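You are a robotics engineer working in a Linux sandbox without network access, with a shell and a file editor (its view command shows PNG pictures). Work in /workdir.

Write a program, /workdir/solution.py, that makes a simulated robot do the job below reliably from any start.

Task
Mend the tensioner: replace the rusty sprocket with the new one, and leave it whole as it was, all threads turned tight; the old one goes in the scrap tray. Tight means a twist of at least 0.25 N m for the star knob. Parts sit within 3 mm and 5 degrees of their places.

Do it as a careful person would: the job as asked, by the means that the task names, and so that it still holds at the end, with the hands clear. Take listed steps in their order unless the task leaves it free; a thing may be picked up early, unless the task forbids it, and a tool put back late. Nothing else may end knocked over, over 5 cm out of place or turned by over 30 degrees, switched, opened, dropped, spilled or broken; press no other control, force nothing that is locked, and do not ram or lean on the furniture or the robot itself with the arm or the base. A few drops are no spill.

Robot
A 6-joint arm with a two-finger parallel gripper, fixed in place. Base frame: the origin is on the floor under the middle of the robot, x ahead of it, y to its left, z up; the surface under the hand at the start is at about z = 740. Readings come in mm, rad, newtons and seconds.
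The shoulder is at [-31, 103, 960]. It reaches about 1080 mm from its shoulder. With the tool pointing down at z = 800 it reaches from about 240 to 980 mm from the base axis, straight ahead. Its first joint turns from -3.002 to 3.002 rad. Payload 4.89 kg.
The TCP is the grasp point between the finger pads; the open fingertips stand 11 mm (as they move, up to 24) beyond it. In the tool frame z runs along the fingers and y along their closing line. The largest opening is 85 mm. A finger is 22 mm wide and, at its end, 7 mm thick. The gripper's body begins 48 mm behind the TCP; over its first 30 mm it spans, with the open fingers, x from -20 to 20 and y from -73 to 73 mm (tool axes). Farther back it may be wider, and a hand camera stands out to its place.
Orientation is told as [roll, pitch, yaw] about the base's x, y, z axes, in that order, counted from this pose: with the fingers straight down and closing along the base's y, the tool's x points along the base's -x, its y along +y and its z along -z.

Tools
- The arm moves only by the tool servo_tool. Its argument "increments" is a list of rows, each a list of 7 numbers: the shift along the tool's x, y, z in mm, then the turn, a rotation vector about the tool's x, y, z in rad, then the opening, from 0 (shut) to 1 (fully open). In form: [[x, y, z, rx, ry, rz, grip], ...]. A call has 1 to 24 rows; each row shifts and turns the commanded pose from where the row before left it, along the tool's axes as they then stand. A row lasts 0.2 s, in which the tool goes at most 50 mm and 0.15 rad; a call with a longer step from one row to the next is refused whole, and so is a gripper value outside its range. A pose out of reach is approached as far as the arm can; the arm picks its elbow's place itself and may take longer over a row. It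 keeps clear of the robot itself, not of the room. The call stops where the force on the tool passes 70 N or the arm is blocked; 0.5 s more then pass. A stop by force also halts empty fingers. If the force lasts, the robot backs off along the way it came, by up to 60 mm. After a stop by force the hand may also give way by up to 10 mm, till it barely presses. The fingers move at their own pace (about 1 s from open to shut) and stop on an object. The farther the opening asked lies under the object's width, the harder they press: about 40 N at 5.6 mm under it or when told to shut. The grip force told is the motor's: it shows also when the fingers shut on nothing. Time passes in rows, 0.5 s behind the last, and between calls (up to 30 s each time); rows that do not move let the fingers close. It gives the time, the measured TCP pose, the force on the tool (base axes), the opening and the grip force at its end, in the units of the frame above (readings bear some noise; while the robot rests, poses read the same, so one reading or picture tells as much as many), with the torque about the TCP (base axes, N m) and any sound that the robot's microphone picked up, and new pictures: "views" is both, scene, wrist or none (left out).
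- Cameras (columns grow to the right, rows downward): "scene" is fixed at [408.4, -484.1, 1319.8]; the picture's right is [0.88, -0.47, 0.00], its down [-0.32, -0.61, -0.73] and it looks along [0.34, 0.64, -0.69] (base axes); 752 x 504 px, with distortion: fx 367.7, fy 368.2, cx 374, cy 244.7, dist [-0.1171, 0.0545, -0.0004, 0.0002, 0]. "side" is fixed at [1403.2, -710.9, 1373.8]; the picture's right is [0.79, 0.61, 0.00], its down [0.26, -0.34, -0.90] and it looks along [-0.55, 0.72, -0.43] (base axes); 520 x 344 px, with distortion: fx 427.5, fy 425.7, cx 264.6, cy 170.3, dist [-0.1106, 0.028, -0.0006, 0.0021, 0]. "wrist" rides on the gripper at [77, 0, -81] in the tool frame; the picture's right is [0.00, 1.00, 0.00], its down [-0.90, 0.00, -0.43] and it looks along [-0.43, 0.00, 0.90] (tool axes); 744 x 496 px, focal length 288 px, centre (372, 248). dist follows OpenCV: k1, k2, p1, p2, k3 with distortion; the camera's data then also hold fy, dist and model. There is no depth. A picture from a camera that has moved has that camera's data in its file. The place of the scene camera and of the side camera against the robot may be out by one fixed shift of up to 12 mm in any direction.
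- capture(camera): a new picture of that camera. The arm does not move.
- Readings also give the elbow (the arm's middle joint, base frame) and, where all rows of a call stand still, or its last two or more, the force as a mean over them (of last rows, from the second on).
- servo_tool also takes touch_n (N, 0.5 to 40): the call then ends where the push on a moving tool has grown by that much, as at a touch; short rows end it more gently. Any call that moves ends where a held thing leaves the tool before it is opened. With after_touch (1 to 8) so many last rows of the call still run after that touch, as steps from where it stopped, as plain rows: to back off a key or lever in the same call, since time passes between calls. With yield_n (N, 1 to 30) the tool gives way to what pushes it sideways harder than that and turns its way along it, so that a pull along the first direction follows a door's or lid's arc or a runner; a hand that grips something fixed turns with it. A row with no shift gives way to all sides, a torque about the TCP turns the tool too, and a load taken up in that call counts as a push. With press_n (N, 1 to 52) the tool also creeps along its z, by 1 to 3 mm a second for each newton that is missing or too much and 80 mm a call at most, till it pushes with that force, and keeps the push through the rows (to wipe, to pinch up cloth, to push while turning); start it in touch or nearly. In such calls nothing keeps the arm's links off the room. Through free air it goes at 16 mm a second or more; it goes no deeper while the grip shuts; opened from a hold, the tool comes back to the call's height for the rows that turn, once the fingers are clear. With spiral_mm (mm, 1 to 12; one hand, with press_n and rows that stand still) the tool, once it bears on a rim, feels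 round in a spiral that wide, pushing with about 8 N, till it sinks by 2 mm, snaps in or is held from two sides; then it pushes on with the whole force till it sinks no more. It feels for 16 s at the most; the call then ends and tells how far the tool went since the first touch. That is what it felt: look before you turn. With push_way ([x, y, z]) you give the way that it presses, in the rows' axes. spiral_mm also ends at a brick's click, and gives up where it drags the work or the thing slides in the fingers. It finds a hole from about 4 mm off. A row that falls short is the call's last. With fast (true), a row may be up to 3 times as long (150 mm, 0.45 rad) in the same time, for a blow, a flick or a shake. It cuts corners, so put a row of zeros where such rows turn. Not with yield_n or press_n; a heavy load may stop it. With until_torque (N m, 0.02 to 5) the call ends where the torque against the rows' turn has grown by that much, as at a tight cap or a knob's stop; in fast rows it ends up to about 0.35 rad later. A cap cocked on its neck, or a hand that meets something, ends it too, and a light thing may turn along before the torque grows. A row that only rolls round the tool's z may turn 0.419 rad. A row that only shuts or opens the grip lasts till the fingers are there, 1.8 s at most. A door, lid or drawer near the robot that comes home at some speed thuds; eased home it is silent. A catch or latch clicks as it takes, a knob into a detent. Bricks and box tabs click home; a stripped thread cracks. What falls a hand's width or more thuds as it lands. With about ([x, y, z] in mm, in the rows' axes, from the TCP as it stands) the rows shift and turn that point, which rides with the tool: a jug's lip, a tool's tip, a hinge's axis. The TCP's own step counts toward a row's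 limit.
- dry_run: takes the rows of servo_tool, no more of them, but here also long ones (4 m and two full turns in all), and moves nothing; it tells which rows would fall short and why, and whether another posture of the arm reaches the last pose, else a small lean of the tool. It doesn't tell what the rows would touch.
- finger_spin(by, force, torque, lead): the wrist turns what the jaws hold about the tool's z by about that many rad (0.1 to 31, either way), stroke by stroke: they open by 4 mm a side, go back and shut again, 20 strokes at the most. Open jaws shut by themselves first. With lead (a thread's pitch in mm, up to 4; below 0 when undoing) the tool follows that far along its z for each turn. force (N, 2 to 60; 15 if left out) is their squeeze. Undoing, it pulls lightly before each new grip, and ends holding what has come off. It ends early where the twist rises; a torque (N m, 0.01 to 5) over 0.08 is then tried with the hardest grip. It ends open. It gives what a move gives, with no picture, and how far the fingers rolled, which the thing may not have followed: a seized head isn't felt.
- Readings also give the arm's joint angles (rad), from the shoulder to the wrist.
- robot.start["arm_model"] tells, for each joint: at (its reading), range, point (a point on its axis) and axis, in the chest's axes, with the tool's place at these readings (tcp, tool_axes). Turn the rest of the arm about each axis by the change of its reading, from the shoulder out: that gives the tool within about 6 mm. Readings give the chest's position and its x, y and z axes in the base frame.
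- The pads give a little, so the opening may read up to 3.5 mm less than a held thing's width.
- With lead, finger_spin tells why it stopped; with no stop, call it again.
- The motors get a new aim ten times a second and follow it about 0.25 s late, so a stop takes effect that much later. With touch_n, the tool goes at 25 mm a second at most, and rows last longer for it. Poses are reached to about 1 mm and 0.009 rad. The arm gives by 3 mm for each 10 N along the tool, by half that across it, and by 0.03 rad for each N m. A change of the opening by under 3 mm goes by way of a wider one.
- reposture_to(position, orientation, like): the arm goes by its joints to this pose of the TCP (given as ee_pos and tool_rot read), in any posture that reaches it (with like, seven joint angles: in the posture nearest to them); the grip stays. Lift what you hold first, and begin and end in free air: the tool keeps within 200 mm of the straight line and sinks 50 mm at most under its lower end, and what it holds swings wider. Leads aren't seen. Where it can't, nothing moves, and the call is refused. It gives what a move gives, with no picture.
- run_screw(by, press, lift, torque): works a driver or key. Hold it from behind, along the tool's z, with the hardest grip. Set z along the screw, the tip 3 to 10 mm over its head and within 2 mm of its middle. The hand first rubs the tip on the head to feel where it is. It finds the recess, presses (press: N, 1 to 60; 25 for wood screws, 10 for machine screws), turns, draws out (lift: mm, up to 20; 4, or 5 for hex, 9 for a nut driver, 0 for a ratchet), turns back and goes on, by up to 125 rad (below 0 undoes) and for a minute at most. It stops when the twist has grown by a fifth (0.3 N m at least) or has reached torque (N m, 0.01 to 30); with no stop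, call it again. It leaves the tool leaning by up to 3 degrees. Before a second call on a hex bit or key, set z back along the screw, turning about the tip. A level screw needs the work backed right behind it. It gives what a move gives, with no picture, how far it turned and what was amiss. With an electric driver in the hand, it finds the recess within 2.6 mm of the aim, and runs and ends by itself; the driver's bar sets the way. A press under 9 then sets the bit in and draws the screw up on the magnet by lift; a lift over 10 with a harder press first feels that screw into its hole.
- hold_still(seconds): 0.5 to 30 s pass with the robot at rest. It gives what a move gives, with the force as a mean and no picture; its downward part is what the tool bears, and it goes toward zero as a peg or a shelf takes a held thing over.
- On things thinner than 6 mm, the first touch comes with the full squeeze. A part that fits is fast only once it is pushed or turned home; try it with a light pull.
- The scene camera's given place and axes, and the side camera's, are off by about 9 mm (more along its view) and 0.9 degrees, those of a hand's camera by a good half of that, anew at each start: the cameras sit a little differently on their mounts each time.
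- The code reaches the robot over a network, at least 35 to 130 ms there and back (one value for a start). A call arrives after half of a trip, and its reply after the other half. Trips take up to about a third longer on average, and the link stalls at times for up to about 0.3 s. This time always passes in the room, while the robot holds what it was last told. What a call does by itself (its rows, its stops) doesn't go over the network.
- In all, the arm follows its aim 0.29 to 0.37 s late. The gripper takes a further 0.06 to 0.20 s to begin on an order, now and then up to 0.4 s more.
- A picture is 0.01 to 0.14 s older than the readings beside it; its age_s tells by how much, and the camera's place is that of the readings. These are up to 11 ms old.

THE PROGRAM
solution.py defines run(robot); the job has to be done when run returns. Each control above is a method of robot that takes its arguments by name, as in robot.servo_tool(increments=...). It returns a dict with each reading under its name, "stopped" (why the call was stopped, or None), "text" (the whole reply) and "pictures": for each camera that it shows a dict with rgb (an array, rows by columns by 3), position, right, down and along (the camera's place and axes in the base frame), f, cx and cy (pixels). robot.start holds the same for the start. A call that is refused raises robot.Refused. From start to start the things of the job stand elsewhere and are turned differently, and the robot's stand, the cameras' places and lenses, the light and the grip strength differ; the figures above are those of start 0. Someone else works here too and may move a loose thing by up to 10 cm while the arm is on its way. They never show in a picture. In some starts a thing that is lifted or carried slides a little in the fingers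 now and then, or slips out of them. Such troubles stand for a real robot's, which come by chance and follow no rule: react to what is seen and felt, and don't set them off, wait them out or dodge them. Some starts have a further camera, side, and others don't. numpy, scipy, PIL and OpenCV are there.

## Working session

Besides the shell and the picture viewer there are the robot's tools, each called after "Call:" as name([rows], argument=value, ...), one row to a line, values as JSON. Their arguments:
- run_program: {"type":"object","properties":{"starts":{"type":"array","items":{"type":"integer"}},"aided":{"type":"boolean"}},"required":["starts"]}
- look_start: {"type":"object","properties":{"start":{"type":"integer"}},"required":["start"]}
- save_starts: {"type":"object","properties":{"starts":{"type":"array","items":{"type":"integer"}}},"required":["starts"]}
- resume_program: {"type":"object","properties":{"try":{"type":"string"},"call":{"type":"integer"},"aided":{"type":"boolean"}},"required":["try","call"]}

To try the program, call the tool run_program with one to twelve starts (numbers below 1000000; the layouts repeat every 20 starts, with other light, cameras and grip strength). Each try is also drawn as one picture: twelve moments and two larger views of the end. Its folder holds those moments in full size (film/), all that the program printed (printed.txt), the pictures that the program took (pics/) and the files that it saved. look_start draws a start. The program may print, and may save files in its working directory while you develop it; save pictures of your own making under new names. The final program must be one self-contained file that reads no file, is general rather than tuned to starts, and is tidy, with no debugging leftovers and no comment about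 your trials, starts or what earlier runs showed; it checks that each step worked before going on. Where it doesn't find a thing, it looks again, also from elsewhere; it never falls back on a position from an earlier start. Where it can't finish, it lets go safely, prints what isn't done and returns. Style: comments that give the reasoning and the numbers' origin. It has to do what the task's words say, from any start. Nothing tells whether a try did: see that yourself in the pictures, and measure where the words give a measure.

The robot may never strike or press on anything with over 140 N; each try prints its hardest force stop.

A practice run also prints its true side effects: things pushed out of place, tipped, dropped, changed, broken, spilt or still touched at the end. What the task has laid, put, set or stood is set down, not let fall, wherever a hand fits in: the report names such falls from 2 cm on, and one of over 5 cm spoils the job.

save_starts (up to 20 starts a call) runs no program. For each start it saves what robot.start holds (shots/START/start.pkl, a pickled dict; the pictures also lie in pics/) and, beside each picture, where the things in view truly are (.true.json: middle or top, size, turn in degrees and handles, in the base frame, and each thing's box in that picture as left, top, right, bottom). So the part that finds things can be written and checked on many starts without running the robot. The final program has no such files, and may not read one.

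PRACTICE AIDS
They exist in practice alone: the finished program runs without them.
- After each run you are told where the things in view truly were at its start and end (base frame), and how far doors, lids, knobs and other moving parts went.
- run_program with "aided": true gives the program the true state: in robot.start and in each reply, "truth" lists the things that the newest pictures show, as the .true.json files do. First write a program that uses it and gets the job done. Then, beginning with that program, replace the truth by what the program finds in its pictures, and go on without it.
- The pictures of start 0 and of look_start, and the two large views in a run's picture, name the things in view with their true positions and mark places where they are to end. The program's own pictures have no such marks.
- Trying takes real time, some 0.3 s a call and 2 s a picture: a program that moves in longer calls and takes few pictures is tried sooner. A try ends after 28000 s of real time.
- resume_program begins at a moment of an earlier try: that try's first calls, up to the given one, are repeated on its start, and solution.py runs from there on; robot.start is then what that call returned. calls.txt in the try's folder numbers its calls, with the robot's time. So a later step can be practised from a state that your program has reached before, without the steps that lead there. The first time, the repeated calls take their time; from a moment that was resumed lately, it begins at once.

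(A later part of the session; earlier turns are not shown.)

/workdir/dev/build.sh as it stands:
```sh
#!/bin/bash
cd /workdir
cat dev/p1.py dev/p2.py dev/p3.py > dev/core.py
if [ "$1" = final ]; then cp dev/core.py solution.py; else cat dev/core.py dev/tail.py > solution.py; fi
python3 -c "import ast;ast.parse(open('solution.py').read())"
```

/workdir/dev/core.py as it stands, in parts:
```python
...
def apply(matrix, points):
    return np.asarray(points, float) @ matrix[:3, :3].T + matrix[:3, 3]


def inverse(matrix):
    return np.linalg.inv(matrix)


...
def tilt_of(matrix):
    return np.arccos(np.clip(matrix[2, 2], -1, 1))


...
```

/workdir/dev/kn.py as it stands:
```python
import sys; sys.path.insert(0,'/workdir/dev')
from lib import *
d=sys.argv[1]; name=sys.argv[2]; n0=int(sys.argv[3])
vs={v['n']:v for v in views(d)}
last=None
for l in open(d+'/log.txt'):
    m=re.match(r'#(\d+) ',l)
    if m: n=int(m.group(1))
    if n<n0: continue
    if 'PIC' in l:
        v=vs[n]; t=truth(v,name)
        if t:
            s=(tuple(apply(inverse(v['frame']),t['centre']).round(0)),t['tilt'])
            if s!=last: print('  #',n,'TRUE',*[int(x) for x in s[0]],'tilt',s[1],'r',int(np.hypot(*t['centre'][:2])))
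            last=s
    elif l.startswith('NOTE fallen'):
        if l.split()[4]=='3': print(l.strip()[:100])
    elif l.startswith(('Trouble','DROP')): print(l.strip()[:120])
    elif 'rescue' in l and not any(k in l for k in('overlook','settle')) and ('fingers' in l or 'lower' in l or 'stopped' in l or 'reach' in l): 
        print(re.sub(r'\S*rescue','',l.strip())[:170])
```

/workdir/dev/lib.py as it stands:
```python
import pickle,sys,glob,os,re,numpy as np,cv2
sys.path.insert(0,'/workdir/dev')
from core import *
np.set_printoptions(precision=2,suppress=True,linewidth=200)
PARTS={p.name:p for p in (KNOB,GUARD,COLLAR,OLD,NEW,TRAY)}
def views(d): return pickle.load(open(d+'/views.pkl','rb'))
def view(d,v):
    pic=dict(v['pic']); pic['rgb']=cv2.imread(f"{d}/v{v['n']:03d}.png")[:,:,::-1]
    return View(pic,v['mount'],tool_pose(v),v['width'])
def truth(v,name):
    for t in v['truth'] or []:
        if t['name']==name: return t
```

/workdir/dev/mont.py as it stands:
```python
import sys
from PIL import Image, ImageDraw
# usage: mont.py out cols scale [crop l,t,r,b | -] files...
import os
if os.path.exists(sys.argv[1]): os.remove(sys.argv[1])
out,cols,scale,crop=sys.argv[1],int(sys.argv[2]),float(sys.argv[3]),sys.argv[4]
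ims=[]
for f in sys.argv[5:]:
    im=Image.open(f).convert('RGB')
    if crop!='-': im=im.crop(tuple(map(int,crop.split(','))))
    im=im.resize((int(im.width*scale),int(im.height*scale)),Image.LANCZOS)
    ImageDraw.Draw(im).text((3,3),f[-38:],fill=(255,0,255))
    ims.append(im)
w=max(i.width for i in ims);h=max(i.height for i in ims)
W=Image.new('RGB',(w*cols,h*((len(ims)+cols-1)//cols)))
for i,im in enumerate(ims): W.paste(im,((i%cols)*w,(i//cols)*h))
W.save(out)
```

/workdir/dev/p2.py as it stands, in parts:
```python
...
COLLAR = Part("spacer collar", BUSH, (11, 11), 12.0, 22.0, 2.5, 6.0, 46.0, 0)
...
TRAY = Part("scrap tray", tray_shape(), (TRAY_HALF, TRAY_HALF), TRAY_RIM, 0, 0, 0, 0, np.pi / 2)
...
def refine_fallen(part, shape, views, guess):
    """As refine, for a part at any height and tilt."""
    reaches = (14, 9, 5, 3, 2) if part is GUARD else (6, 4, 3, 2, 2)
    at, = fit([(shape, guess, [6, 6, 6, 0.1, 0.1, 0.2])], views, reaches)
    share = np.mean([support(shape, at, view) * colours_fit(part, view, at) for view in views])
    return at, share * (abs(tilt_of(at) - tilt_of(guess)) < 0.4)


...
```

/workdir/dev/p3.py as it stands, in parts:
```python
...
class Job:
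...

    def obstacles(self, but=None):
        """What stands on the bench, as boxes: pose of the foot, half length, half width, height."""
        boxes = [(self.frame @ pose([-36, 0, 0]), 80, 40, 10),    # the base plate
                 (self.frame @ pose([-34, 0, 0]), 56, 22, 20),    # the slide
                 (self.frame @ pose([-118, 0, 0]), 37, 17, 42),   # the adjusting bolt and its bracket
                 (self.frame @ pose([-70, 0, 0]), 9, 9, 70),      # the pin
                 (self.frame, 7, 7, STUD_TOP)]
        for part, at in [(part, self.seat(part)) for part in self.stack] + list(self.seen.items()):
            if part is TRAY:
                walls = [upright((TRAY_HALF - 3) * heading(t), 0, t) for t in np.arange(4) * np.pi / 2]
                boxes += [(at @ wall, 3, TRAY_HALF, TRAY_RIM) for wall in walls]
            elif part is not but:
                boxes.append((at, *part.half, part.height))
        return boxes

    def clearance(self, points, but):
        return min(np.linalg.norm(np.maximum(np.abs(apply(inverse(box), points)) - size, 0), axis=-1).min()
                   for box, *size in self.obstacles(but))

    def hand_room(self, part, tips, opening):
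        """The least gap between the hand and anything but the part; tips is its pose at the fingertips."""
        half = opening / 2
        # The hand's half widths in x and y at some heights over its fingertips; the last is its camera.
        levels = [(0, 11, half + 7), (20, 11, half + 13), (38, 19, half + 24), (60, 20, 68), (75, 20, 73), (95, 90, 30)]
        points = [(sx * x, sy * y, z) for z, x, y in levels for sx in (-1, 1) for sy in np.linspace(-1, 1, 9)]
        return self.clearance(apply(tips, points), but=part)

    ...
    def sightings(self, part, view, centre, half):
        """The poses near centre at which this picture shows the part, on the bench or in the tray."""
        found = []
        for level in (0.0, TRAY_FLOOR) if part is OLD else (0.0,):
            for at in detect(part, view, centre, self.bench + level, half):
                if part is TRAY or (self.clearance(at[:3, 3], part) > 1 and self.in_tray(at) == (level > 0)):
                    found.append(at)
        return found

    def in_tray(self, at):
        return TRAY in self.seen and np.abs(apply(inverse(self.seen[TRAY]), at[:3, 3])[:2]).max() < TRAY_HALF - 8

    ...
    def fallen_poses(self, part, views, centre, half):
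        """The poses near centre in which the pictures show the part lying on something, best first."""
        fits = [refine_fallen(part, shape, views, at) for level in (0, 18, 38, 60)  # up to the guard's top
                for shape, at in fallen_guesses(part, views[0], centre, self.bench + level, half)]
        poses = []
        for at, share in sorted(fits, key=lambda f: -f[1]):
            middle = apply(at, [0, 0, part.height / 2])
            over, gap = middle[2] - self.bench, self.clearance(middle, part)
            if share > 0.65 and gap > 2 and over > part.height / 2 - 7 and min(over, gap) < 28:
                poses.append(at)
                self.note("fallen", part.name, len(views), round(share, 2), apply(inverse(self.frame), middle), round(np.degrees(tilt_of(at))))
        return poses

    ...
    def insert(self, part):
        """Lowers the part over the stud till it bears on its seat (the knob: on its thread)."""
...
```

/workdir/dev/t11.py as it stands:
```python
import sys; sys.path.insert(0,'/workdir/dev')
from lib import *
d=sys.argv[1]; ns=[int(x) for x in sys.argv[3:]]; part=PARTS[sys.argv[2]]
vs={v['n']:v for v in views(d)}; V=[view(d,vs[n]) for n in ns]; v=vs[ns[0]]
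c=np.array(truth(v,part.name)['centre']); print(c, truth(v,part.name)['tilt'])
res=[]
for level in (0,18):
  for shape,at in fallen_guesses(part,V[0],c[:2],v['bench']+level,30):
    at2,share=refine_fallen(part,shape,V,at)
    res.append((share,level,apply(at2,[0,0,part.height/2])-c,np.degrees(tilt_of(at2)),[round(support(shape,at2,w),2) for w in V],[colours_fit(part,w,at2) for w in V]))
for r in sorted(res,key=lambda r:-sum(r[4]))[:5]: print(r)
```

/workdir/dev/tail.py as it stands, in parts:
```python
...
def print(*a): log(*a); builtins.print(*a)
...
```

```bash
cd /workdir; for s in 12 24; do echo == $s; cut -c1-210 runs/020_start$s/log.txt | grep -B4 "has left" | grep -v "PIC\|overlook" | head -14; done; echo == 14;  python3 dev/kn.py runs/020_start14 "spacer collar" 124 | head -24; grep "NOTE grip" runs/020_start14/log.txt | cut -c1-200; echo == 18; grep -B3 "out of reach)" runs/020_start18/log.txt | cut -c1-300
```

```text
== 12
#100 378.1 _aside>set_down>_bring2>bring_over>carry [597.8, 136.6, 854.5] [0.003, 0.004, -0.79] F [0.1, 0.0, -0.9] Mz 0.01 w 53.8 42.1  
#101 380.7 _aside>set_down>_bring2>bring_over>carry [634.8, -43.0, 854.2] [0.003, 0.002, -0.79] F [0.0, 0.5, -0.7] Mz 0.01 w 53.8 41.7  
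#102 383.8 put_aside>set_down>lower [634.5, -41.3, 824.9] [0.002, 0.004, -0.791] F [0.1, 0.5, 0.4] Mz -0.03 w 0.0 31.6 stopped in row 12: the held thing left the tool 
#103 386.2 put_aside>set_down>check_hold>fingers [634.5, -41.3, 825.0] [0.002, 0.004, -0.791] F [0.2, 0.9, 0.0] Mz -0.02 w 70.5 0.1  
Trouble: the chain guard has left the fingers.
--
#129 425.4 put_aside>get>pick_up>surround>lower [568.2, -81.3, 764.2] [-0.005, -0.002, -0.569] F [-0.2, 0.6, 0.2] Mz 0.02 w 70.4 0.0  
#130 427.2 put_aside>get>pick_up>grip>fingers [568.1, -81.3, 764.3] [-0.005, -0.002, -0.569] F [-0.3, -0.1, -0.5] Mz 0.0 w 53.8 41.9  
#131 430.7 _aside>set_down>_bring2>bring_over>carry [566.9, -81.3, 824.0] [-0.005, -0.002, -0.569] F [-0.3, 0.3, -0.2] Mz -0.01 w 0.1 34.5 stopped in row 13: the held thing left the tool 
#132 433.1 ing2>bring_over>carry>check_hold>fingers [566.8, -81.3, 823.6] [-0.005, -0.003, -0.567] F [-0.1, -0.6, 0.1] Mz 0.0 w 70.4 0.1  
Trouble: the chain guard has left the fingers.
--
DROP rusty sprocket off carry 4/11 # 192 [144. -13.  10.] moved 30 tilt 0
Trouble: the rusty sprocket has left the fingers.
== 24
DROP spacer collar on lift 84 # 188 [118.  -9.   6.] moved 2 tilt 0
Trouble: the spacer collar has left the fingers.
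--
#196 589.5 mount>insert>get>pick_up>grip>fingers [727.0, 66.7, 766.9] [-0.005, 0.004, 0.784] F [0.8, 0.4, -0.2] Mz -0.01 w 21.8 43.4  
#197 594.0 mount>insert>_bring2>bring_over>carry [727.2, 66.3, 856.7] [-0.005, 0.004, 0.784] F [0.6, 0.3, 0.2] Mz -0.01 w 21.8 42.9  
#198 596.1 mount>insert>_bring2>bring_over>carry [650.4, 156.3, 856.3] [-0.008, 0.004, 0.783] F [0.0, -0.2, -0.4] Mz 0.01 w 0.0 34.2 stopped in row 6: the held thing left the tool 
#199 598.0 ing2>bring_over>carry>check_hold>fingers [650.4, 156.2, 856.3] [-0.008, 0.004, 0.783] F [-0.5, -0.2, 0.8] Mz -0.03 w 38.0 0.0  
Trouble: the spacer collar has left the fingers.
== 14
  # 124 TRUE 56 -22 6 tilt 0 r 682
DROP spacer collar off carry 2/5 # 124 [ 56. -22.   6.] moved 35 tilt 0
Trouble: the spacer collar has left the fingers.
NOTE fallen spacer collar 3 1.0 [ 55.82 -22.32   6.71] 2
#157 449.1 >grip_fallen>lower [673.9, 100.4, 773.6] [0.003, 0.002, 2.356] F [0.9, 0.3, 1.0] Mz 0.0 w 30.1 0.1 stopped in row 16: touch
#159 452.4 >grip_fallen>fingers [673.3, 99.9, 775.6] [0.003, 0.004, 2.356] F [-0.3, 0.7, 2.7] Mz 0.03 w 0.0 29.5
#160 454.4 >grip_fallen>check_hold>fingers [673.2, 100.2, 774.7] [0.003, 0.004, 2.356] F [0.3, 0.5, 0.1] Mz -0.02 w 38.2 0.1
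Trouble: the spacer collar has left the fingers.
  # 163 TRUE 57 -29 6 tilt 0 r 676
NOTE fallen spacer collar 3 1.0 [ 56.04 -29.54   6.37] 1
#190 521.1 >grip_fallen>lower [669.9, 95.1, 773.6] [-0.003, -0.001, 0.697] F [-0.9, -0.6, 1.2] Mz 0.05 w 30.0 0.1 stopped in row 15: touch
#192 524.2 >grip_fallen>fingers [669.7, 96.0, 775.7] [-0.005, -0.003, 0.697] F [0.0, 0.2, 0.6] Mz 0.01 w 0.0 31.5
#193 526.2 >grip_fallen>check_hold>fingers [669.8, 95.9, 776.1] [-0.005, -0.003, 0.697] F [0.0, 0.1, 0.6] Mz 0.04 w 37.9 0.1
Trouble: the spacer collar has left the fingers.
  # 196 TRUE 56 -29 6 tilt 0 r 676
NOTE fallen spacer collar 3 1.0 [ 55.81 -29.02   6.53] 1
#221 589.9 >grip_fallen>lower [670.7, 95.5, 766.3] [0.004, 0.003, 2.309] F [0.4, -0.3, 0.2] Mz 0.0 w 30.7 0.1
#222 591.6 >grip_fallen>fingers [670.7, 95.5, 766.4] [0.004, 0.003, 2.309] F [0.3, 0.6, 1.0] Mz 0.01 w 20.6 38.6
#225 608.2 >lower [710.4, -60.9, 808.5] [-0.003, 0.004, -0.782] F [0.5, 0.0, -0.1] Mz -0.01 w 20.6 39.1
#226 612.1 >lower [711.4, -60.9, 766.5] [-0.003, 0.004, -0.782] F [0.2, -0.2, -0.1] Mz -0.03 w 20.6 38.8 stopped in row 16: touch
#227 613.6 >fingers [709.9, -60.6, 766.4] [-0.003, 0.004, -0.782] F [0.0, 0.2, -0.5] Mz -0.04 w 26.0 0.1
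#228 615.3 >let_go>fingers [709.9, -60.6, 766.4] [-0.003, 0.004, -0.782] F [-0.1, 0.9, -0.2] Mz -0.01 w 41.9 0.0
Trouble: the fingers met something on their way down to the spacer collar.
  # 231 TRUE 196 -111 6 tilt 0 r 714
NOTE grip Grip(point=array([674.43, 100.6 , 746.78]), yaw=np.float64(2.358211995388473), width=22, lean=0.0, lean_after=0.0) 2.6906087766972355
NOTE grip Grip(point=array([669.5 ,  95.32, 746.44]), yaw=np.float64(0.6972923719900321), width=22, lean=0.0, lean_after=0.0) -0.029961298128151317
NOTE grip Grip(point=array([669.7 ,  95.86, 746.6 ]), yaw=np.float64(2.3067775542156856), width=22, lean=0.0, lean_after=0.0) 0.4868727658368198
NOTE grip Grip(point=array([730.33, -12.72, 758.26]), yaw=np.float64(0.4906649339035269), width=40, lean=0.0, lean_after=np.float64(0.9973496141410889)) 15.584483890027455
== 18
#171 627.8 put_aside>get>rescue>fingers [475.6, 103.3, 765.5] [0.009, 0.909, -0.789] F [0.7, -0.4, -1.1] Mz 0.02 w 44.5 0.1  
#172 629.5 put_aside>get>rescue>let_go>fingers [475.5, 103.3, 765.5] [0.009, 0.909, -0.789] F [0.6, 0.1, -0.4] Mz 0.01 w 60.3 0.0  
#173 632.2 put_aside>get>rescue>let_go [474.8, 103.2, 869.1] [0.009, 0.907, -0.789] F [0.0, 0.0, 0.1] Mz -0.03 w 60.3 0.1  
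Trouble: a move ended early (out of reach).
```

```bash
cd /workdir; for s in 19 20; do cut -c1-120 runs/020_start$s/log.txt | awk '/DROP rusty/{f=1} f' | grep "find_fallen\|NOTE\|Trouble" | head -14; done; cut -c1-120 runs/020_start22/log.txt | awk '/DROP chain guard on/{f=1} f' | grep "find_fallen\|NOTE\|Trouble" | head -14
```

```text
Trouble: the rusty sprocket has left the fingers.
#193 499.2 scrap>get>rescue>find_fallen>overlook [650.1, 197.2, 937.4] [-0.002, 0.002, 0.787] F [-0.2, 0.1, -0.2] Mz -0.
#194 PIC scrap>get>rescue>find_fallen>overlook
NOTE fallen rusty sprocket 1 0.98 [77.31 17.47 24.3 ] 32
NOTE fallen rusty sprocket 1 0.95 [81.25 11.66 25.79] 15
#195 513.3 scrap>get>rescue>find_fallen>overlook [660.0, 198.6, 879.1] [-0.002, 0.0, 0.787] F [0.5, 0.6, -0.4] Mz -0.01 
#196 PIC scrap>get>rescue>find_fallen>overlook
#197 514.9 scrap>get>rescue>find_fallen>overlook [682.1, 135.6, 879.0] [-0.002, 0.0, 0.787] F [-0.8, 0.0, 0.1] Mz -0.01 
#198 PIC scrap>get>rescue>find_fallen>overlook
#199 516.6 scrap>get>rescue>find_fallen>overlook [596.5, 219.8, 878.8] [-0.004, 0.0, 0.787] F [-0.4, -0.4, 0.7] Mz 0.01 
#200 PIC scrap>get>rescue>find_fallen>overlook
#201 537.9 scrap>get>rescue>find_fallen>overlook [692.8, 226.9, 939.3] [-0.002, 0.002, 0.787] F [-0.7, -1.8, 0.3] Mz 0.0
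#202 PIC scrap>get>rescue>find_fallen>overlook
NOTE fallen rusty sprocket 1 0.97 [81.59 14.16 25.78] 15
Trouble: the rusty sprocket has left the fingers.
#366 830.0 scrap>get>rescue>find_fallen>overlook [877.8, 50.3, 939.7] [-0.005, 0.002, 0.784] F [-0.3, -0.2, -0.2] Mz -0.
#367 PIC scrap>get>rescue>find_fallen>overlook
#368 843.5 scrap>get>rescue>find_fallen>overlook [833.6, 155.1, 940.1] [-0.007, 0.002, 0.784] F [-0.7, 0.9, -0.8] Mz -0.
#369 PIC scrap>get>rescue>find_fallen>overlook
#370 857.5 scrap>get>rescue>find_fallen>overlook [700.9, 23.8, 938.4] [-0.005, 0.0, 0.784] F [-0.7, -0.6, 1.0] Mz 0.01 w
#371 PIC scrap>get>rescue>find_fallen>overlook
NOTE fallen rusty sprocket 1 0.98 [129.75 -67.03  24.87] 52
NOTE fallen rusty sprocket 1 0.98 [129.8  -66.94  24.59] 52
NOTE fallen rusty sprocket 1 0.78 [126.4  -76.85  26.95] 1
#372 871.6 scrap>get>rescue>find_fallen>overlook [781.2, 32.0, 880.4] [-0.005, 0.002, 0.784] F [0.9, 0.0, 0.5] Mz 0.03 w
#373 PIC scrap>get>rescue>find_fallen>overlook
#374 873.1 scrap>get>rescue>find_fallen>overlook [799.9, -31.6, 880.6] [-0.005, 0.0, 0.784] F [-0.5, 0.8, -0.7] Mz 0.03 
#375 PIC scrap>get>rescue>find_fallen>overlook
Trouble: the chain guard has left the fingers.
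#416 1024.7 t>insert>get>rescue>find_fallen>overlook [593.4, 197.9, 939.5] [-0.005, -0.005, 0.785] F [0.1, -0.5, 0.4] Mz
#417 PIC mount>insert>get>rescue>find_fallen>overlook
#418 1027.9 t>insert>get>rescue>find_fallen>overlook [798.2, 189.2, 942.8] [-0.004, -0.005, 0.785] F [-0.1, -0.1, 0.4] M
#419 PIC mount>insert>get>rescue>find_fallen>overlook
#420 1030.2 t>insert>get>rescue>find_fallen>overlook [664.3, 56.6, 941.4] [-0.005, -0.007, 0.785] F [0.0, 0.0, 0.0] Mz 0
#421 PIC mount>insert>get>rescue>find_fallen>overlook
#422 1033.4 t>insert>get>rescue>find_fallen>overlook [480.5, 237.8, 939.9] [-0.005, -0.007, 0.785] F [-0.2, 0.1, 0.2] Mz
#423 PIC mount>insert>get>rescue>find_fallen>overlook
#424 1036.1 t>insert>get>rescue>find_fallen>overlook [614.4, 373.5, 941.3] [-0.003, -0.005, 0.785] F [-0.5, -0.2, 1.0] M
#425 PIC mount>insert>get>rescue>find_fallen>overlook
#426 1039.6 t>insert>get>rescue>find_fallen>overlook [878.0, 29.7, 941.8] [-0.004, -0.007, 0.785] F [-0.1, 0.9, 0.4] Mz 
#427 PIC mount>insert>get>rescue>find_fallen>overlook
#428 1041.7 t>insert>get>rescue>find_fallen>overlook [821.3, -100.1, 942.6] [-0.004, -0.007, 0.785] F [-0.4, 0.2, -1.1] 
```

```bash
cd /workdir; python3 dev/t11.py runs/020_start19 "rusty sprocket" 196 198 200 | head -4; python3 dev/t11.py runs/020_start20 "rusty sprocket" 373 375 377 | head -4; python3 dev/t11.py runs/020_start22 "chain guard" 417 | head -4; python3 dev/mont.py v/a.png 3 1.5 200,60,540,340 runs/020_start19/v196.png runs/020_start20/v373.png runs/020_start22/v417.png
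```

```text
[647. 179. 754.] 165
(np.float64(0.0), 0, array([ 0.84, -0.13, -0.68]), np.float64(13.76777497412534), [1.0, 0.96, 1.0], [np.True_, np.False_, np.True_])
(np.float64(0.0), 0, array([ 0.85, -0.11, -0.68]), np.float64(13.778005195733302), [1.0, 0.95, 1.0], [np.True_, np.True_, np.True_])
(np.float64(0.0), 0, array([ 0.86, -0.12, -0.7 ]), np.float64(13.822626142160992), [1.0, 0.95, 1.0], [np.True_, np.True_, np.True_])
[764.  15. 750.] 180
(np.float64(0.0), 0, array([ 0.37,  1.11, -1.05]), np.float64(2.7369031067348066), [1.0, 1.0, 0.98], [np.True_, np.True_, np.True_])
(np.float64(0.9916666666666667), 0, array([ 0.36,  1.15, -1.06]), np.float64(2.8001391190749563), [1.0, 1.0, 0.97], [np.True_, np.True_, np.True_])
(np.float64(0.0), 0, array([ 0.37,  1.13, -1.03]), np.float64(2.8318231833511787), [1.0, 1.0, 0.97], [np.True_, np.True_, np.True_])
[584. 187. 761.] 33
(np.float64(0.0), 18, array([ 0.35,  0.64, -0.59]), np.float64(32.1070292134289), [0.97], [True])
(np.float64(0.0), 0, array([  2.78,   3.23, -26.06]), np.float64(46.88866413584362), [0.78], [True])
```

View /workdir/v/a.png

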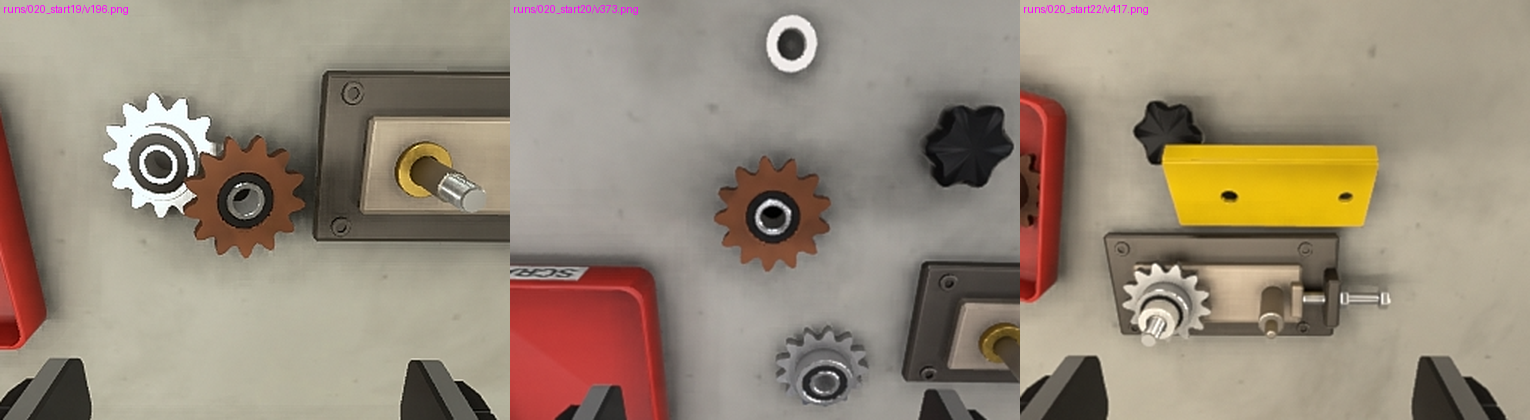

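```bash
cd /workdir; cut -c1-120 runs/020_start20/log.txt | awk '/DROP rusty/{f=1} f' | grep "PIC\|NOTE\|Trouble" | sed -n 1,40p; python3 - <<'E'
import sys; sys.path.insert(0,'/workdir/dev')
from lib import *
d='runs/020_start20'
v=[v for v in views(d) if v['n']==377][0]
for k,a in v['seen'].items(): print(k,apply(inverse(v['frame']),a[:3,3]))
print(v['stack'],v['bench'])
E
```

```text
Trouble: the rusty sprocket has left the fingers.
#345 PIC scrap>find>overlook
#347 PIC scrap>scrapped>find>overlook
#349 PIC scrap>scrapped>overlook
#351 PIC scrap>get>pick_up>find>overlook
#353 PIC scrap>get>pick_up>find>overlook
#355 PIC scrap>get>pick_up>find>overlook
#357 PIC scrap>get>pick_up>find>overlook
#359 PIC scrap>get>pick_up>find>overlook
#361 PIC scrap>get>pick_up>find>overlook
#363 PIC scrap>get>pick_up>find>overlook
#365 PIC scrap>get>pick_up>find>overlook
#367 PIC scrap>get>rescue>find_fallen>overlook
#369 PIC scrap>get>rescue>find_fallen>overlook
#371 PIC scrap>get>rescue>find_fallen>overlook
NOTE fallen rusty sprocket 1 0.98 [129.75 -67.03  24.87] 52
NOTE fallen rusty sprocket 1 0.98 [129.8  -66.94  24.59] 52
NOTE fallen rusty sprocket 1 0.78 [126.4  -76.85  26.95] 1
#373 PIC scrap>get>rescue>find_fallen>overlook
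#375 PIC scrap>get>rescue>find_fallen>overlook
#377 PIC scrap>get>rescue>find_fallen>overlook
#379 PIC scrap>get>rescue>find_fallen>overlook
#381 PIC scrap>get>rescue>find_fallen>overlook
#383 PIC scrap>get>rescue>find_fallen>overlook
#385 PIC scrap>get>rescue>find_fallen>overlook
#387 PIC scrap>get>rescue>find_fallen>overlook
Trouble: the rusty sprocket is not in sight.
#389 PIC scrap>find>overlook
#391 PIC scrap>scrapped>find>overlook
#393 PIC scrap>scrapped>overlook
#395 PIC scrap>get>pick_up>find>overlook
#397 PIC scrap>get>pick_up>find>overlook
#399 PIC scrap>get>pick_up>find>overlook
#401 PIC scrap>get>pick_up>find>overlook
#403 PIC scrap>get>pick_up>find>overlook
#405 PIC scrap>get>pick_up>find>overlook
#407 PIC scrap>get>pick_up>find>overlook
#409 PIC scrap>get>pick_up>find>overlook
#411 PIC scrap>get>rescue>find_fallen>overlook
#413 PIC scrap>get>rescue>find_fallen>overlook
new sprocket [95.81 33.61  0.  ]
scrap tray [259.21  30.61   0.  ]
star knob [  41.73 -103.6     0.  ]
chain guard [ -87.54 -109.24    0.  ]
spacer collar [126.81 -63.33   0.  ]
rusty sprocket [188.63  21.18   0.  ]
[] 739.7192793747133
```

```bash
cd /workdir; python3 - <<'E'
def sub(s,a,b):
    assert s.count(a)==1,(a,s.count(a))
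    return s.replace(a,b)
p=open('dev/p2.py').read()
p=sub(p,'''    return at, share * (abs(tilt_of(at) - tilt_of(guess)) < 0.4)
''','''    # The collar's edges are so plain that others may pass for them; it rests flat or on its side.
    return at, share * (part is not COLLAR or abs(tilt_of(at) - tilt_of(guess)) < 0.4)
''')
open('dev/p2.py','w').write(p)
p=open('dev/p3.py').read()
p=sub(p,'def obstacles(self, but=None):','def obstacles(self, but):')
p=sub(p,'elif part is not but:','elif part not in but:')
p=sub(p,'''    def clearance(self, points, but):
''','''    def clearance(self, points, *but):
''')
p=sub(p,'self.clearance(apply(tips, points), but=part)','self.clearance(apply(tips, points), part)')
p=sub(p,'''                if part is TRAY or (self.clearance(at[:3, 3], part) > 1 and self.in_tray(at) == (level > 0)):
''','''                # No part is inside another, but a falling one may have knocked the light collar away.
                if part is TRAY or (self.clearance(at[:3, 3], part, COLLAR) > 1 and self.in_tray(at) == (level > 0)):
''')
p=sub(p,'self.clearance(middle, part)','self.clearance(middle, part, COLLAR)')
open('dev/p3.py','w').write(p)
E
dev/build.sh; (cat dev/core.py dev/tail.py; echo SEED=7; cat dev/x2.py) > solution.py
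```

```text
(no output)
```

Call:
run_program(starts=[0,1,2,3,4,5,6,7,8,9,10,11], aided=true)

```text
start 0: the program ran to its end; ended at 1313 s after 653 calls; force stops 0; side effects: none; picture: runs/021_start0/film.png
truly, at the start (base frame, mm): new sprocket middle [813.0, 111.0, 750.0], turned 40.0 degrees; chain guard middle [704.0, 173.0, 793.0], turned -45.0 degrees; star knob middle [721.0, 156.0, 814.0], turned -45.0 degrees; rusty sprocket middle [722.0, 155.0, 776.0], turned -45.0 degrees; scrap top [926.0, -7.0, 744.0], turned -45.0 degrees
truly, at the end (base frame, mm): new sprocket middle [722.0, 156.0, 776.0], turned 39.0 degrees; spacer collar middle [722.0, 156.0, 792.0], turned -50.0 degrees; chain guard middle [665.0, 115.0, 761.0], turned -41.0 degrees; star knob middle [644.0, 81.0, 754.0], turned -76.0 degrees; rusty sprocket middle [915.0, 2.0, 754.0], turned -47.0 degrees; scrap top [927.0, -8.0, 744.0], turned -44.0 degrees; scrap tray middle [927.0, -8.0, 755.0], turned -44.0 degrees; leaflet middle [863.0, 461.0, 873.0], turned -25.0 degrees
DROP spacer collar off carry 5/6 # 135 [-80. -90.   7.] moved 12 tilt 0
Trouble: the spacer collar has left the fingers.
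DROP rusty sprocket off carry 9/11 # 173 [246.  29.  15.] moved 13 tilt 0
Trouble: the rusty sprocket has left the fingers.
DROP chain guard on carry 6/7 # 247 [-19. -66.  22.] moved 67 tilt 147
Trouble: the chain guard has left the fingers.
Trouble: the chain guard has left the fingers.
Trouble: the chain guard has left the fingers.
Trouble: the chain guard has left the fingers.
Trouble: the chain guard has left the fingers.
Trouble: the chain guard has left the fingers.
Trouble: the chain guard has left the fingers.
Trouble: the chain guard has left the fingers.
Not done: put the chain guard on; screw the star knob on; tighten the star knob; check the result.

start 1: the program ran to its end; ended at 2587 s after 853 calls; force stops 0; side effects: none; picture: runs/021_start1/film.png
truly, at the start (base frame, mm): new sprocket middle [703.0, -89.0, 750.0], turned -21.0 degrees; chain guard middle [597.0, 138.0, 793.0], turned -45.0 degrees; star knob middle [615.0, 120.0, 814.0], turned -45.0 degrees; rusty sprocket middle [615.0, 120.0, 776.0], turned -45.0 degrees; scrap top [783.0, 33.0, 744.0], turned 150.0 degrees
truly, at the end (base frame, mm): new sprocket middle [616.0, 120.0, 776.0], turned 1.0 degrees; chain guard middle [598.0, 138.0, 793.0], turned -45.0 degrees; star knob middle [469.0, 111.0, 759.0], turned -135.0 degrees; rusty sprocket middle [784.0, 33.0, 754.0], turned -45.0 degrees; scrap top [784.0, 33.0, 744.0], turned 149.0 degrees; scrap tray middle [784.0, 33.0, 755.0], turned 149.0 degrees
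DROP star knob off carry 4/5 # 72 [ -15. -173.   14.] moved 69 tilt 180
Trouble: the star knob has left the fingers.
Trouble: the star knob is not in sight.
Trouble: the star knob is not in sight.
DROP chain guard off carry 3/5 # 201 [-34. -89.   7.] moved 26 tilt 0
Trouble: the chain guard has left the fingers.
DROP new sprocket on carry 4/10 # 281 [112. -41.  10.] moved 29 tilt 0
Trouble: the new sprocket has left the fingers.
DROP spacer collar on carry 2/4 # 321 [  -7. -129.    6.] moved 128 tilt 0
Trouble: the spacer collar has left the fingers.
DROP chain guard on carry 4/8 # 369 [  1. -77.   7.] moved 32 tilt 0
Trouble: the chain guard has left the fingers.
Trouble: the star knob is not in sight.
Trouble: the star knob is not in sight.
Trouble: the star knob is not in sight.
Trouble: the star knob has left the fingers.
Trouble: the star knob has left the fingers.
Trouble: the star knob is not in sight.
Trouble: the star knob is not in sight.
Trouble: the star knob is not in sight.
Not done: screw the star knob on; tighten the star knob; check the result.

start 2: the program ran to its end; ended at 890 s after 320 calls; force stops 0; side effects: none; picture: runs/021_start2/film.png
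truly, at the start (base frame, mm): new sprocket middle [806.0, 184.0, 750.0], turned -29.0 degrees; chain guard middle [668.0, 209.0, 793.0], turned -45.0 degrees; star knob middle [686.0, 191.0, 814.0], turned -45.0 degrees; rusty sprocket middle [686.0, 191.0, 776.0], turned -45.0 degrees; scrap top [728.0, 38.0, 744.0], turned 30.0 degrees; scrap tray middle [728.0, 38.0, 755.0], turned 30.0 degrees
truly, at the end (base frame, mm): new sprocket middle [686.0, 191.0, 776.0], turned -29.0 degrees; chain guard middle [668.0, 208.0, 793.0], turned -45.0 degrees; star knob middle [686.0, 191.0, 814.0], turned 164.0 degrees; rusty sprocket middle [728.0, 38.0, 754.0], turned -45.0 degrees; scrap top [728.0, 38.0, 744.0], turned 30.0 degrees; scrap tray middle [728.0, 38.0, 755.0], turned 30.0 degrees; leaflet middle [986.0, 370.0, 873.0], turned -53.0 degrees
DROP chain guard on lift 57 # 204 [-139. -115.    7.] moved 2 tilt 0
Trouble: the chain guard has left the fingers.
The tensioner has its new sprocket and is tight; the rusty one is in the scrap tray.

start 3: the program ran to its end; ended at 1037 s after 413 calls; force stops 0; side effects: none; picture: runs/021_start3/film.png
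truly, at the start (base frame, mm): new sprocket middle [387.0, 562.0, 750.0], turned 120.0 degrees; chain guard middle [275.0, 570.0, 793.0], turned 0.0 degrees; star knob middle [300.0, 570.0, 814.0], turned 0.0 degrees; rusty sprocket middle [301.0, 570.0, 776.0], turned 0.0 degrees; scrap top [509.0, 575.0, 744.0], turned -174.0 degrees
truly, at the end (base frame, mm): new sprocket middle [300.0, 570.0, 776.0], turned 180.0 degrees; chain guard middle [275.0, 569.0, 793.0], turned 0.0 degrees; star knob middle [300.0, 570.0, 814.0], turned 29.0 degrees; rusty sprocket middle [510.0, 574.0, 754.0], turned 11.0 degrees; scrap top [509.0, 575.0, 744.0], turned -174.0 degrees; scrap tray middle [509.0, 575.0, 755.0], turned -174.0 degrees; leaflet middle [290.0, 776.0, 873.0], turned 0.0 degrees
DROP chain guard off carry 5/6 # 101 [-117.  -95.    7.] moved 14 tilt 0
Trouble: the chain guard has left the fingers.
DROP spacer collar off lift 32 # 147 [ 0.  0. 52.] moved 0 tilt 0
Trouble: the spacer collar has left the fingers.
DROP rusty sprocket off carry 3/9 # 185 [84.  1. 30.] moved 32 tilt 0
Trouble: the rusty sprocket has left the fingers.
Trouble: the rusty sprocket is not in sight.
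DROP star knob on lift 70 # 327 [  -4. -103.   14.] moved 0 tilt 0
Trouble: the star knob has left the fingers.
The tensioner has its new sprocket and is tight; the rusty one is in the scrap tray.

start 4: the program ran to its end; ended at 896 s after 349 calls; force stops 0; side effects: none; picture: runs/021_start4/film.png
truly, at the start (base frame, mm): new sprocket middle [780.0, 135.0, 750.0], turned 89.0 degrees; chain guard middle [633.0, 173.0, 793.0], turned -45.0 degrees; star knob middle [651.0, 156.0, 814.0], turned -45.0 degrees; rusty sprocket middle [651.0, 155.0, 776.0], turned -45.0 degrees; scrap top [856.0, -7.0, 744.0], turned -45.0 degrees
truly, at the end (base frame, mm): new sprocket middle [651.0, 156.0, 776.0], turned 89.0 degrees; chain guard middle [632.0, 173.0, 793.0], turned -45.0 degrees; star knob middle [651.0, 156.0, 814.0], turned -15.0 degrees; rusty sprocket middle [856.0, -8.0, 754.0], turned -45.0 degrees; scrap top [856.0, -7.0, 744.0], turned -45.0 degrees; scrap tray middle [856.0, -7.0, 755.0], turned -45.0 degrees; leaflet middle [811.0, 354.0, 873.0], turned -49.0 degrees
DROP spacer collar off lift 34 # 117 [ 1. -0. 52.] moved 1 tilt 0
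Trouble: the spacer collar has left the fingers.
DROP chain guard on lift 32 # 234 [ 128. -101.    7.] moved 1 tilt 0
Trouble: the chain guard has left the fingers.
The tensioner has its new sprocket and is tight; the rusty one is in the scrap tray.

start 5: the program ran to its end; ended at 1219 s after 501 calls; force stops 0; side effects: none; picture: runs/021_start5/film.png
truly, at the start (base frame, mm): new sprocket middle [472.0, -499.0, 750.0], turned 94.0 degrees; chain guard middle [570.0, -425.0, 793.0], turned -90.0 degrees; star knob middle [570.0, -450.0, 814.0], turned -90.0 degrees; rusty sprocket middle [570.0, -450.0, 776.0], turned -90.0 degrees; scrap top [651.0, -623.0, 744.0], turned -7.0 degrees
truly, at the end (base frame, mm): new sprocket middle [570.0, -449.0, 776.0], turned 91.0 degrees; chain guard middle [570.0, -425.0, 793.0], turned -90.0 degrees; star knob middle [570.0, -450.0, 814.0], turned -60.0 degrees; rusty sprocket middle [652.0, -623.0, 754.0], turned -90.0 degrees; scrap top [651.0, -623.0, 744.0], turned -7.0 degrees; scrap tray middle [651.0, -623.0, 755.0], turned -7.0 degrees; leaflet middle [899.0, -386.0, 873.0], turned -83.0 degrees
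DROP star knob off carry 4/5 # 71 [ -36. -110.   16.] moved 8 tilt 58
Trouble: the star knob has left the fingers.
Trouble: the star knob is not where it was seen.
DROP chain guard off carry 9/9 # 160 [-117. -177.    7.] moved 5 tilt 0
Trouble: the chain guard has left the fingers.
DROP spacer collar off carry 1/5 # 206 [ 62. -10.  10.] moved 16 tilt 90
Trouble: the spacer collar has left the fingers.
Trouble: the spacer collar is not in sight.
DROP new sprocket on lift 83 # 329 [  46. -110.   10.] moved 13 tilt 0
Trouble: the new sprocket has left the fingers.
The tensioner has its new sprocket and is tight; the rusty one is in the scrap tray.

start 6: the program ran to its end; ended at 1146 s after 482 calls; force stops 0; side effects: none; picture: runs/021_start6/film.png
truly, at the start (base frame, mm): new sprocket middle [612.0, -282.0, 750.0], turned -31.0 degrees; chain guard middle [520.0, -275.0, 793.0], turned -90.0 degrees; star knob middle [520.0, -300.0, 814.0], turned -90.0 degrees; rusty sprocket middle [520.0, -300.0, 776.0], turned -90.0 degrees; scrap top [550.0, -560.0, 744.0], turned -90.0 degrees
truly, at the end (base frame, mm): new sprocket middle [521.0, -300.0, 776.0], turned -31.0 degrees; chain guard middle [520.0, -275.0, 793.0], turned -90.0 degrees; star knob middle [520.0, -300.0, 814.0], turned 63.0 degrees; rusty sprocket middle [551.0, -559.0, 754.0], turned -89.0 degrees; scrap top [550.0, -560.0, 744.0], turned -90.0 degrees; scrap tray middle [550.0, -560.0, 755.0], turned -90.0 degrees; leaflet middle [784.0, -365.0, 873.0], turned -89.0 degrees
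DROP chain guard off carry 1/8 # 89 [   3. -216.    7.] moved 165 tilt 180
Trouble: the chain guard has left the fingers.
DROP chain guard on carry 8/8 # 242 [-22. -70.  19.] moved 70 tilt 28
Trouble: the chain guard has left the fingers.
Trouble: the chain guard is not where it was seen.
The tensioner has its new sprocket and is tight; the rusty one is in the scrap tray.

start 7: the program ran to its end; ended at 1038 s after 405 calls; force stops 0; side effects: none; picture: runs/021_start7/film.png
truly, at the start (base frame, mm): new sprocket middle [577.0, 29.0, 750.0], turned -110.0 degrees; chain guard middle [527.0, 209.0, 793.0], turned -45.0 degrees; star knob middle [544.0, 191.0, 814.0], turned -45.0 degrees; rusty sprocket middle [545.0, 191.0, 776.0], turned -45.0 degrees; scrap top [750.0, 28.0, 744.0], turned -45.0 degrees
truly, at the end (base frame, mm): new sprocket middle [545.0, 190.0, 776.0], turned -110.0 degrees; chain guard middle [527.0, 209.0, 793.0], turned -45.0 degrees; star knob middle [544.0, 191.0, 814.0], turned 168.0 degrees; rusty sprocket middle [767.0, 15.0, 754.0], turned -45.0 degrees; scrap top [766.0, 14.0, 744.0], turned -43.0 degrees; scrap tray middle [766.0, 14.0, 755.0], turned -43.0 degrees; leaflet middle [652.0, 385.0, 873.0], turned -47.0 degrees
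DROP star knob off carry 2/5 # 73 [  50. -189.   16.] moved 119 tilt 58
Trouble: the star knob has left the fingers.
Trouble: the star knob is not in sight.
DROP rusty sprocket off carry 7/11 # 197 [153.  11.  10.] moved 60 tilt 0
Trouble: the rusty sprocket has left the fingers.
DROP chain guard on lift 89 # 293 [-211.  -69.    7.] moved 4 tilt 0
Trouble: the chain guard has left the fingers.
The tensioner has its new sprocket and is tight; the rusty one is in the scrap tray.

start 8: the program ran to its end; ended at 1499 s after 594 calls; force stops 0; side effects: none; picture: runs/021_start8/film.png
truly, at the start (base frame, mm): new sprocket middle [842.0, 36.0, 750.0], turned -94.0 degrees; chain guard middle [704.0, 103.0, 793.0], turned -45.0 degrees; star knob middle [721.0, 85.0, 814.0], turned -45.0 degrees; rusty sprocket middle [722.0, 85.0, 776.0], turned -45.0 degrees; scrap top [926.0, -78.0, 744.0], turned -45.0 degrees
truly, at the end (base frame, mm): new sprocket middle [721.0, 84.0, 776.0], turned -96.0 degrees; chain guard middle [704.0, 103.0, 793.0], turned -45.0 degrees; star knob middle [721.0, 85.0, 814.0], turned -74.0 degrees; rusty sprocket middle [928.0, -86.0, 754.0], turned 128.0 degrees; scrap top [930.0, -87.0, 744.0], turned -44.0 degrees; scrap tray middle [930.0, -87.0, 755.0], turned -44.0 degrees
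DROP star knob off carry 2/5 # 81 [  49. -203.   14.] moved 130 tilt 180
Trouble: the star knob has left the fingers.
Trouble: the star knob is not in sight.
Trouble: the star knob is not where it was seen.
DROP rusty sprocket off carry 7/11 # 297 [259. -13.  28.] moved 61 tilt 33
Trouble: the rusty sprocket has left the fingers.
Trouble: the rusty sprocket is not in sight.
DROP new sprocket on carry 1/6 # 368 [99. 42. 10.] moved 44 tilt 0
Trouble: the new sprocket has left the fingers.
DROP spacer collar on carry 2/6 # 410 [-51. -56.   6.] moved 30 tilt 0
Trouble: the spacer collar has left the fingers.
DROP chain guard on lift 41 # 454 [128. -97.   7.] moved 1 tilt 0
Trouble: the chain guard has left the fingers.
DROP star knob on lift 77 # 497 [  -2. -104.   14.] moved 1 tilt 0
Trouble: the star knob has left the fingers.
The tensioner has its new sprocket and is tight; the rusty one is in the scrap tray.

start 9: the program ran to its end; ended at 1053 s after 405 calls; force stops 0; side effects: none; picture: runs/021_start9/film.png
truly, at the start (base frame, mm): new sprocket middle [537.0, -398.0, 750.0], turned -41.0 degrees; chain guard middle [620.0, -275.0, 793.0], turned -90.0 degrees; star knob middle [620.0, -300.0, 814.0], turned -90.0 degrees; rusty sprocket middle [620.0, -300.0, 776.0], turned -90.0 degrees; scrap top [650.0, -560.0, 744.0], turned -90.0 degrees
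truly, at the end (base frame, mm): new sprocket middle [620.0, -301.0, 776.0], turned -42.0 degrees; chain guard middle [620.0, -275.0, 793.0], turned -90.0 degrees; star knob middle [620.0, -300.0, 814.0], turned -179.0 degrees; rusty sprocket middle [651.0, -560.0, 754.0], turned -90.0 degrees; scrap top [650.0, -560.0, 744.0], turned -90.0 degrees; scrap tray middle [650.0, -560.0, 755.0], turned -90.0 degrees; leaflet middle [872.0, -369.0, 873.0], turned -99.0 degrees
DROP chain guard off carry 5/6 # 125 [-109.  -94.    7.] moved 23 tilt 0
Trouble: the chain guard has left the fingers.
DROP new sprocket on lift 36 # 208 [ 98. -88.  10.] moved 4 tilt 0
Trouble: the new sprocket has left the fingers.
DROP spacer collar on lift 89 # 253 [-114.  -93.    6.] moved 29 tilt 0
Trouble: the spacer collar has left the fingers.
The tensioner has its new sprocket and is tight; the rusty one is in the scrap tray.

start 10: the program ran to its end; ended at 1173 s after 613 calls; force stops 0; side effects: none; picture: runs/021_start10/film.png
truly, at the start (base frame, mm): new sprocket middle [799.0, 199.0, 750.0], turned -115.0 degrees; chain guard middle [633.0, 173.0, 793.0], turned -45.0 degrees; star knob middle [651.0, 156.0, 814.0], turned -45.0 degrees; rusty sprocket middle [651.0, 155.0, 776.0], turned -45.0 degrees; scrap top [755.0, 33.0, 744.0], turned 90.0 degrees
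truly, at the end (base frame, mm): new sprocket middle [799.0, 199.0, 750.0], turned -115.0 degrees; spacer collar middle [651.0, 156.0, 792.0], turned -41.0 degrees; chain guard middle [590.0, 141.0, 753.0], turned -46.0 degrees; star knob middle [615.0, 44.0, 754.0], turned -75.0 degrees; rusty sprocket middle [651.0, 155.0, 776.0], turned -41.0 degrees; scrap top [755.0, 33.0, 744.0], turned 90.0 degrees; scrap tray middle [755.0, 33.0, 755.0], turned 90.0 degrees; leaflet middle [834.0, 426.0, 873.0], turned -44.0 degrees
DROP star knob off carry 4/5 # 89 [ -48. -247.   16.] moved 150 tilt 59
Trouble: the star knob has left the fingers.
Trouble: the star knob is not where it was seen.
DROP chain guard off carry 2/5 # 202 [-32. -53.  13.] moved 50 tilt 11
Trouble: the chain guard has left the fingers.
Trouble: the chain guard has left the fingers.
Trouble: the chain guard has left the fingers.
Trouble: the chain guard has left the fingers.
Trouble: the chain guard has left the fingers.
Trouble: the chain guard has left the fingers.
Trouble: the chain guard has left the fingers.
Trouble: the chain guard has left the fingers.
Not done: take the chain guard off; take the spacer collar off; put the rusty sprocket in the scrap tray; put the new sprocket on; put the spacer collar on; put the chain guard on; screw the star knob on; tighten the star knob; check the result.

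start 11: the program ran to its end; ended at 1034 s after 461 calls; force stops 0; side effects: none; picture: runs/021_start11/film.png
truly, at the start (base frame, mm): new sprocket middle [889.0, 183.0, 750.0], turned -48.0 degrees; chain guard middle [704.0, 103.0, 793.0], turned -45.0 degrees; star knob middle [721.0, 85.0, 814.0], turned -45.0 degrees; rusty sprocket middle [722.0, 85.0, 776.0], turned -45.0 degrees; scrap top [892.0, -29.0, 744.0], turned 90.0 degrees
truly, at the end (base frame, mm): new sprocket middle [722.0, 85.0, 776.0], turned -46.0 degrees; spacer collar middle [722.0, 85.0, 792.0], turned -35.0 degrees; chain guard middle [659.0, -81.0, 747.0], turned -45.0 degrees; star knob middle [718.0, -34.0, 754.0], turned 165.0 degrees; rusty sprocket middle [865.0, -7.0, 754.0], turned -49.0 degrees; scrap top [892.0, -29.0, 744.0], turned 90.0 degrees; scrap tray middle [892.0, -29.0, 755.0], turned 90.0 degrees
DROP star knob off carry 5/5 # 83 [ -14. -139.   14.] moved 36 tilt 0
Trouble: the star knob has left the fingers.
DROP rusty sprocket off carry 7/9 # 169 [167.  38.  14.] moved 35 tilt 0
Trouble: the rusty sprocket has left the fingers.
DROP new sprocket on carry 2/8 # 196 [ 34. 127.  10.] moved 34 tilt 0
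Trouble: the new sprocket has left the fingers.
DROP spacer collar on carry 5/7 # 238 [-250.  -89.   10.] moved 266 tilt 90
Trouble: the spacer collar has left the fingers.
Trouble: the spacer collar is not in sight.
DROP chain guard on carry 4/5 # 351 [ -57. -134.    7.] moved 138 tilt 180
Trouble: the chain guard has left the fingers.
Trouble: the chain guard does not go down over the stud.
Trouble: the chain guard does not go down over the stud.
Trouble: the chain guard does not go down over the stud.
Trouble: the chain guard does not go down over the stud.
Trouble: the chain guard does not go down over the stud.
Trouble: the chain guard does not go down over the stud.
Trouble: the chain guard does not go down over the stud.
Not done: put the chain guard on; screw the star knob on; tighten the star knob; check the result.
```

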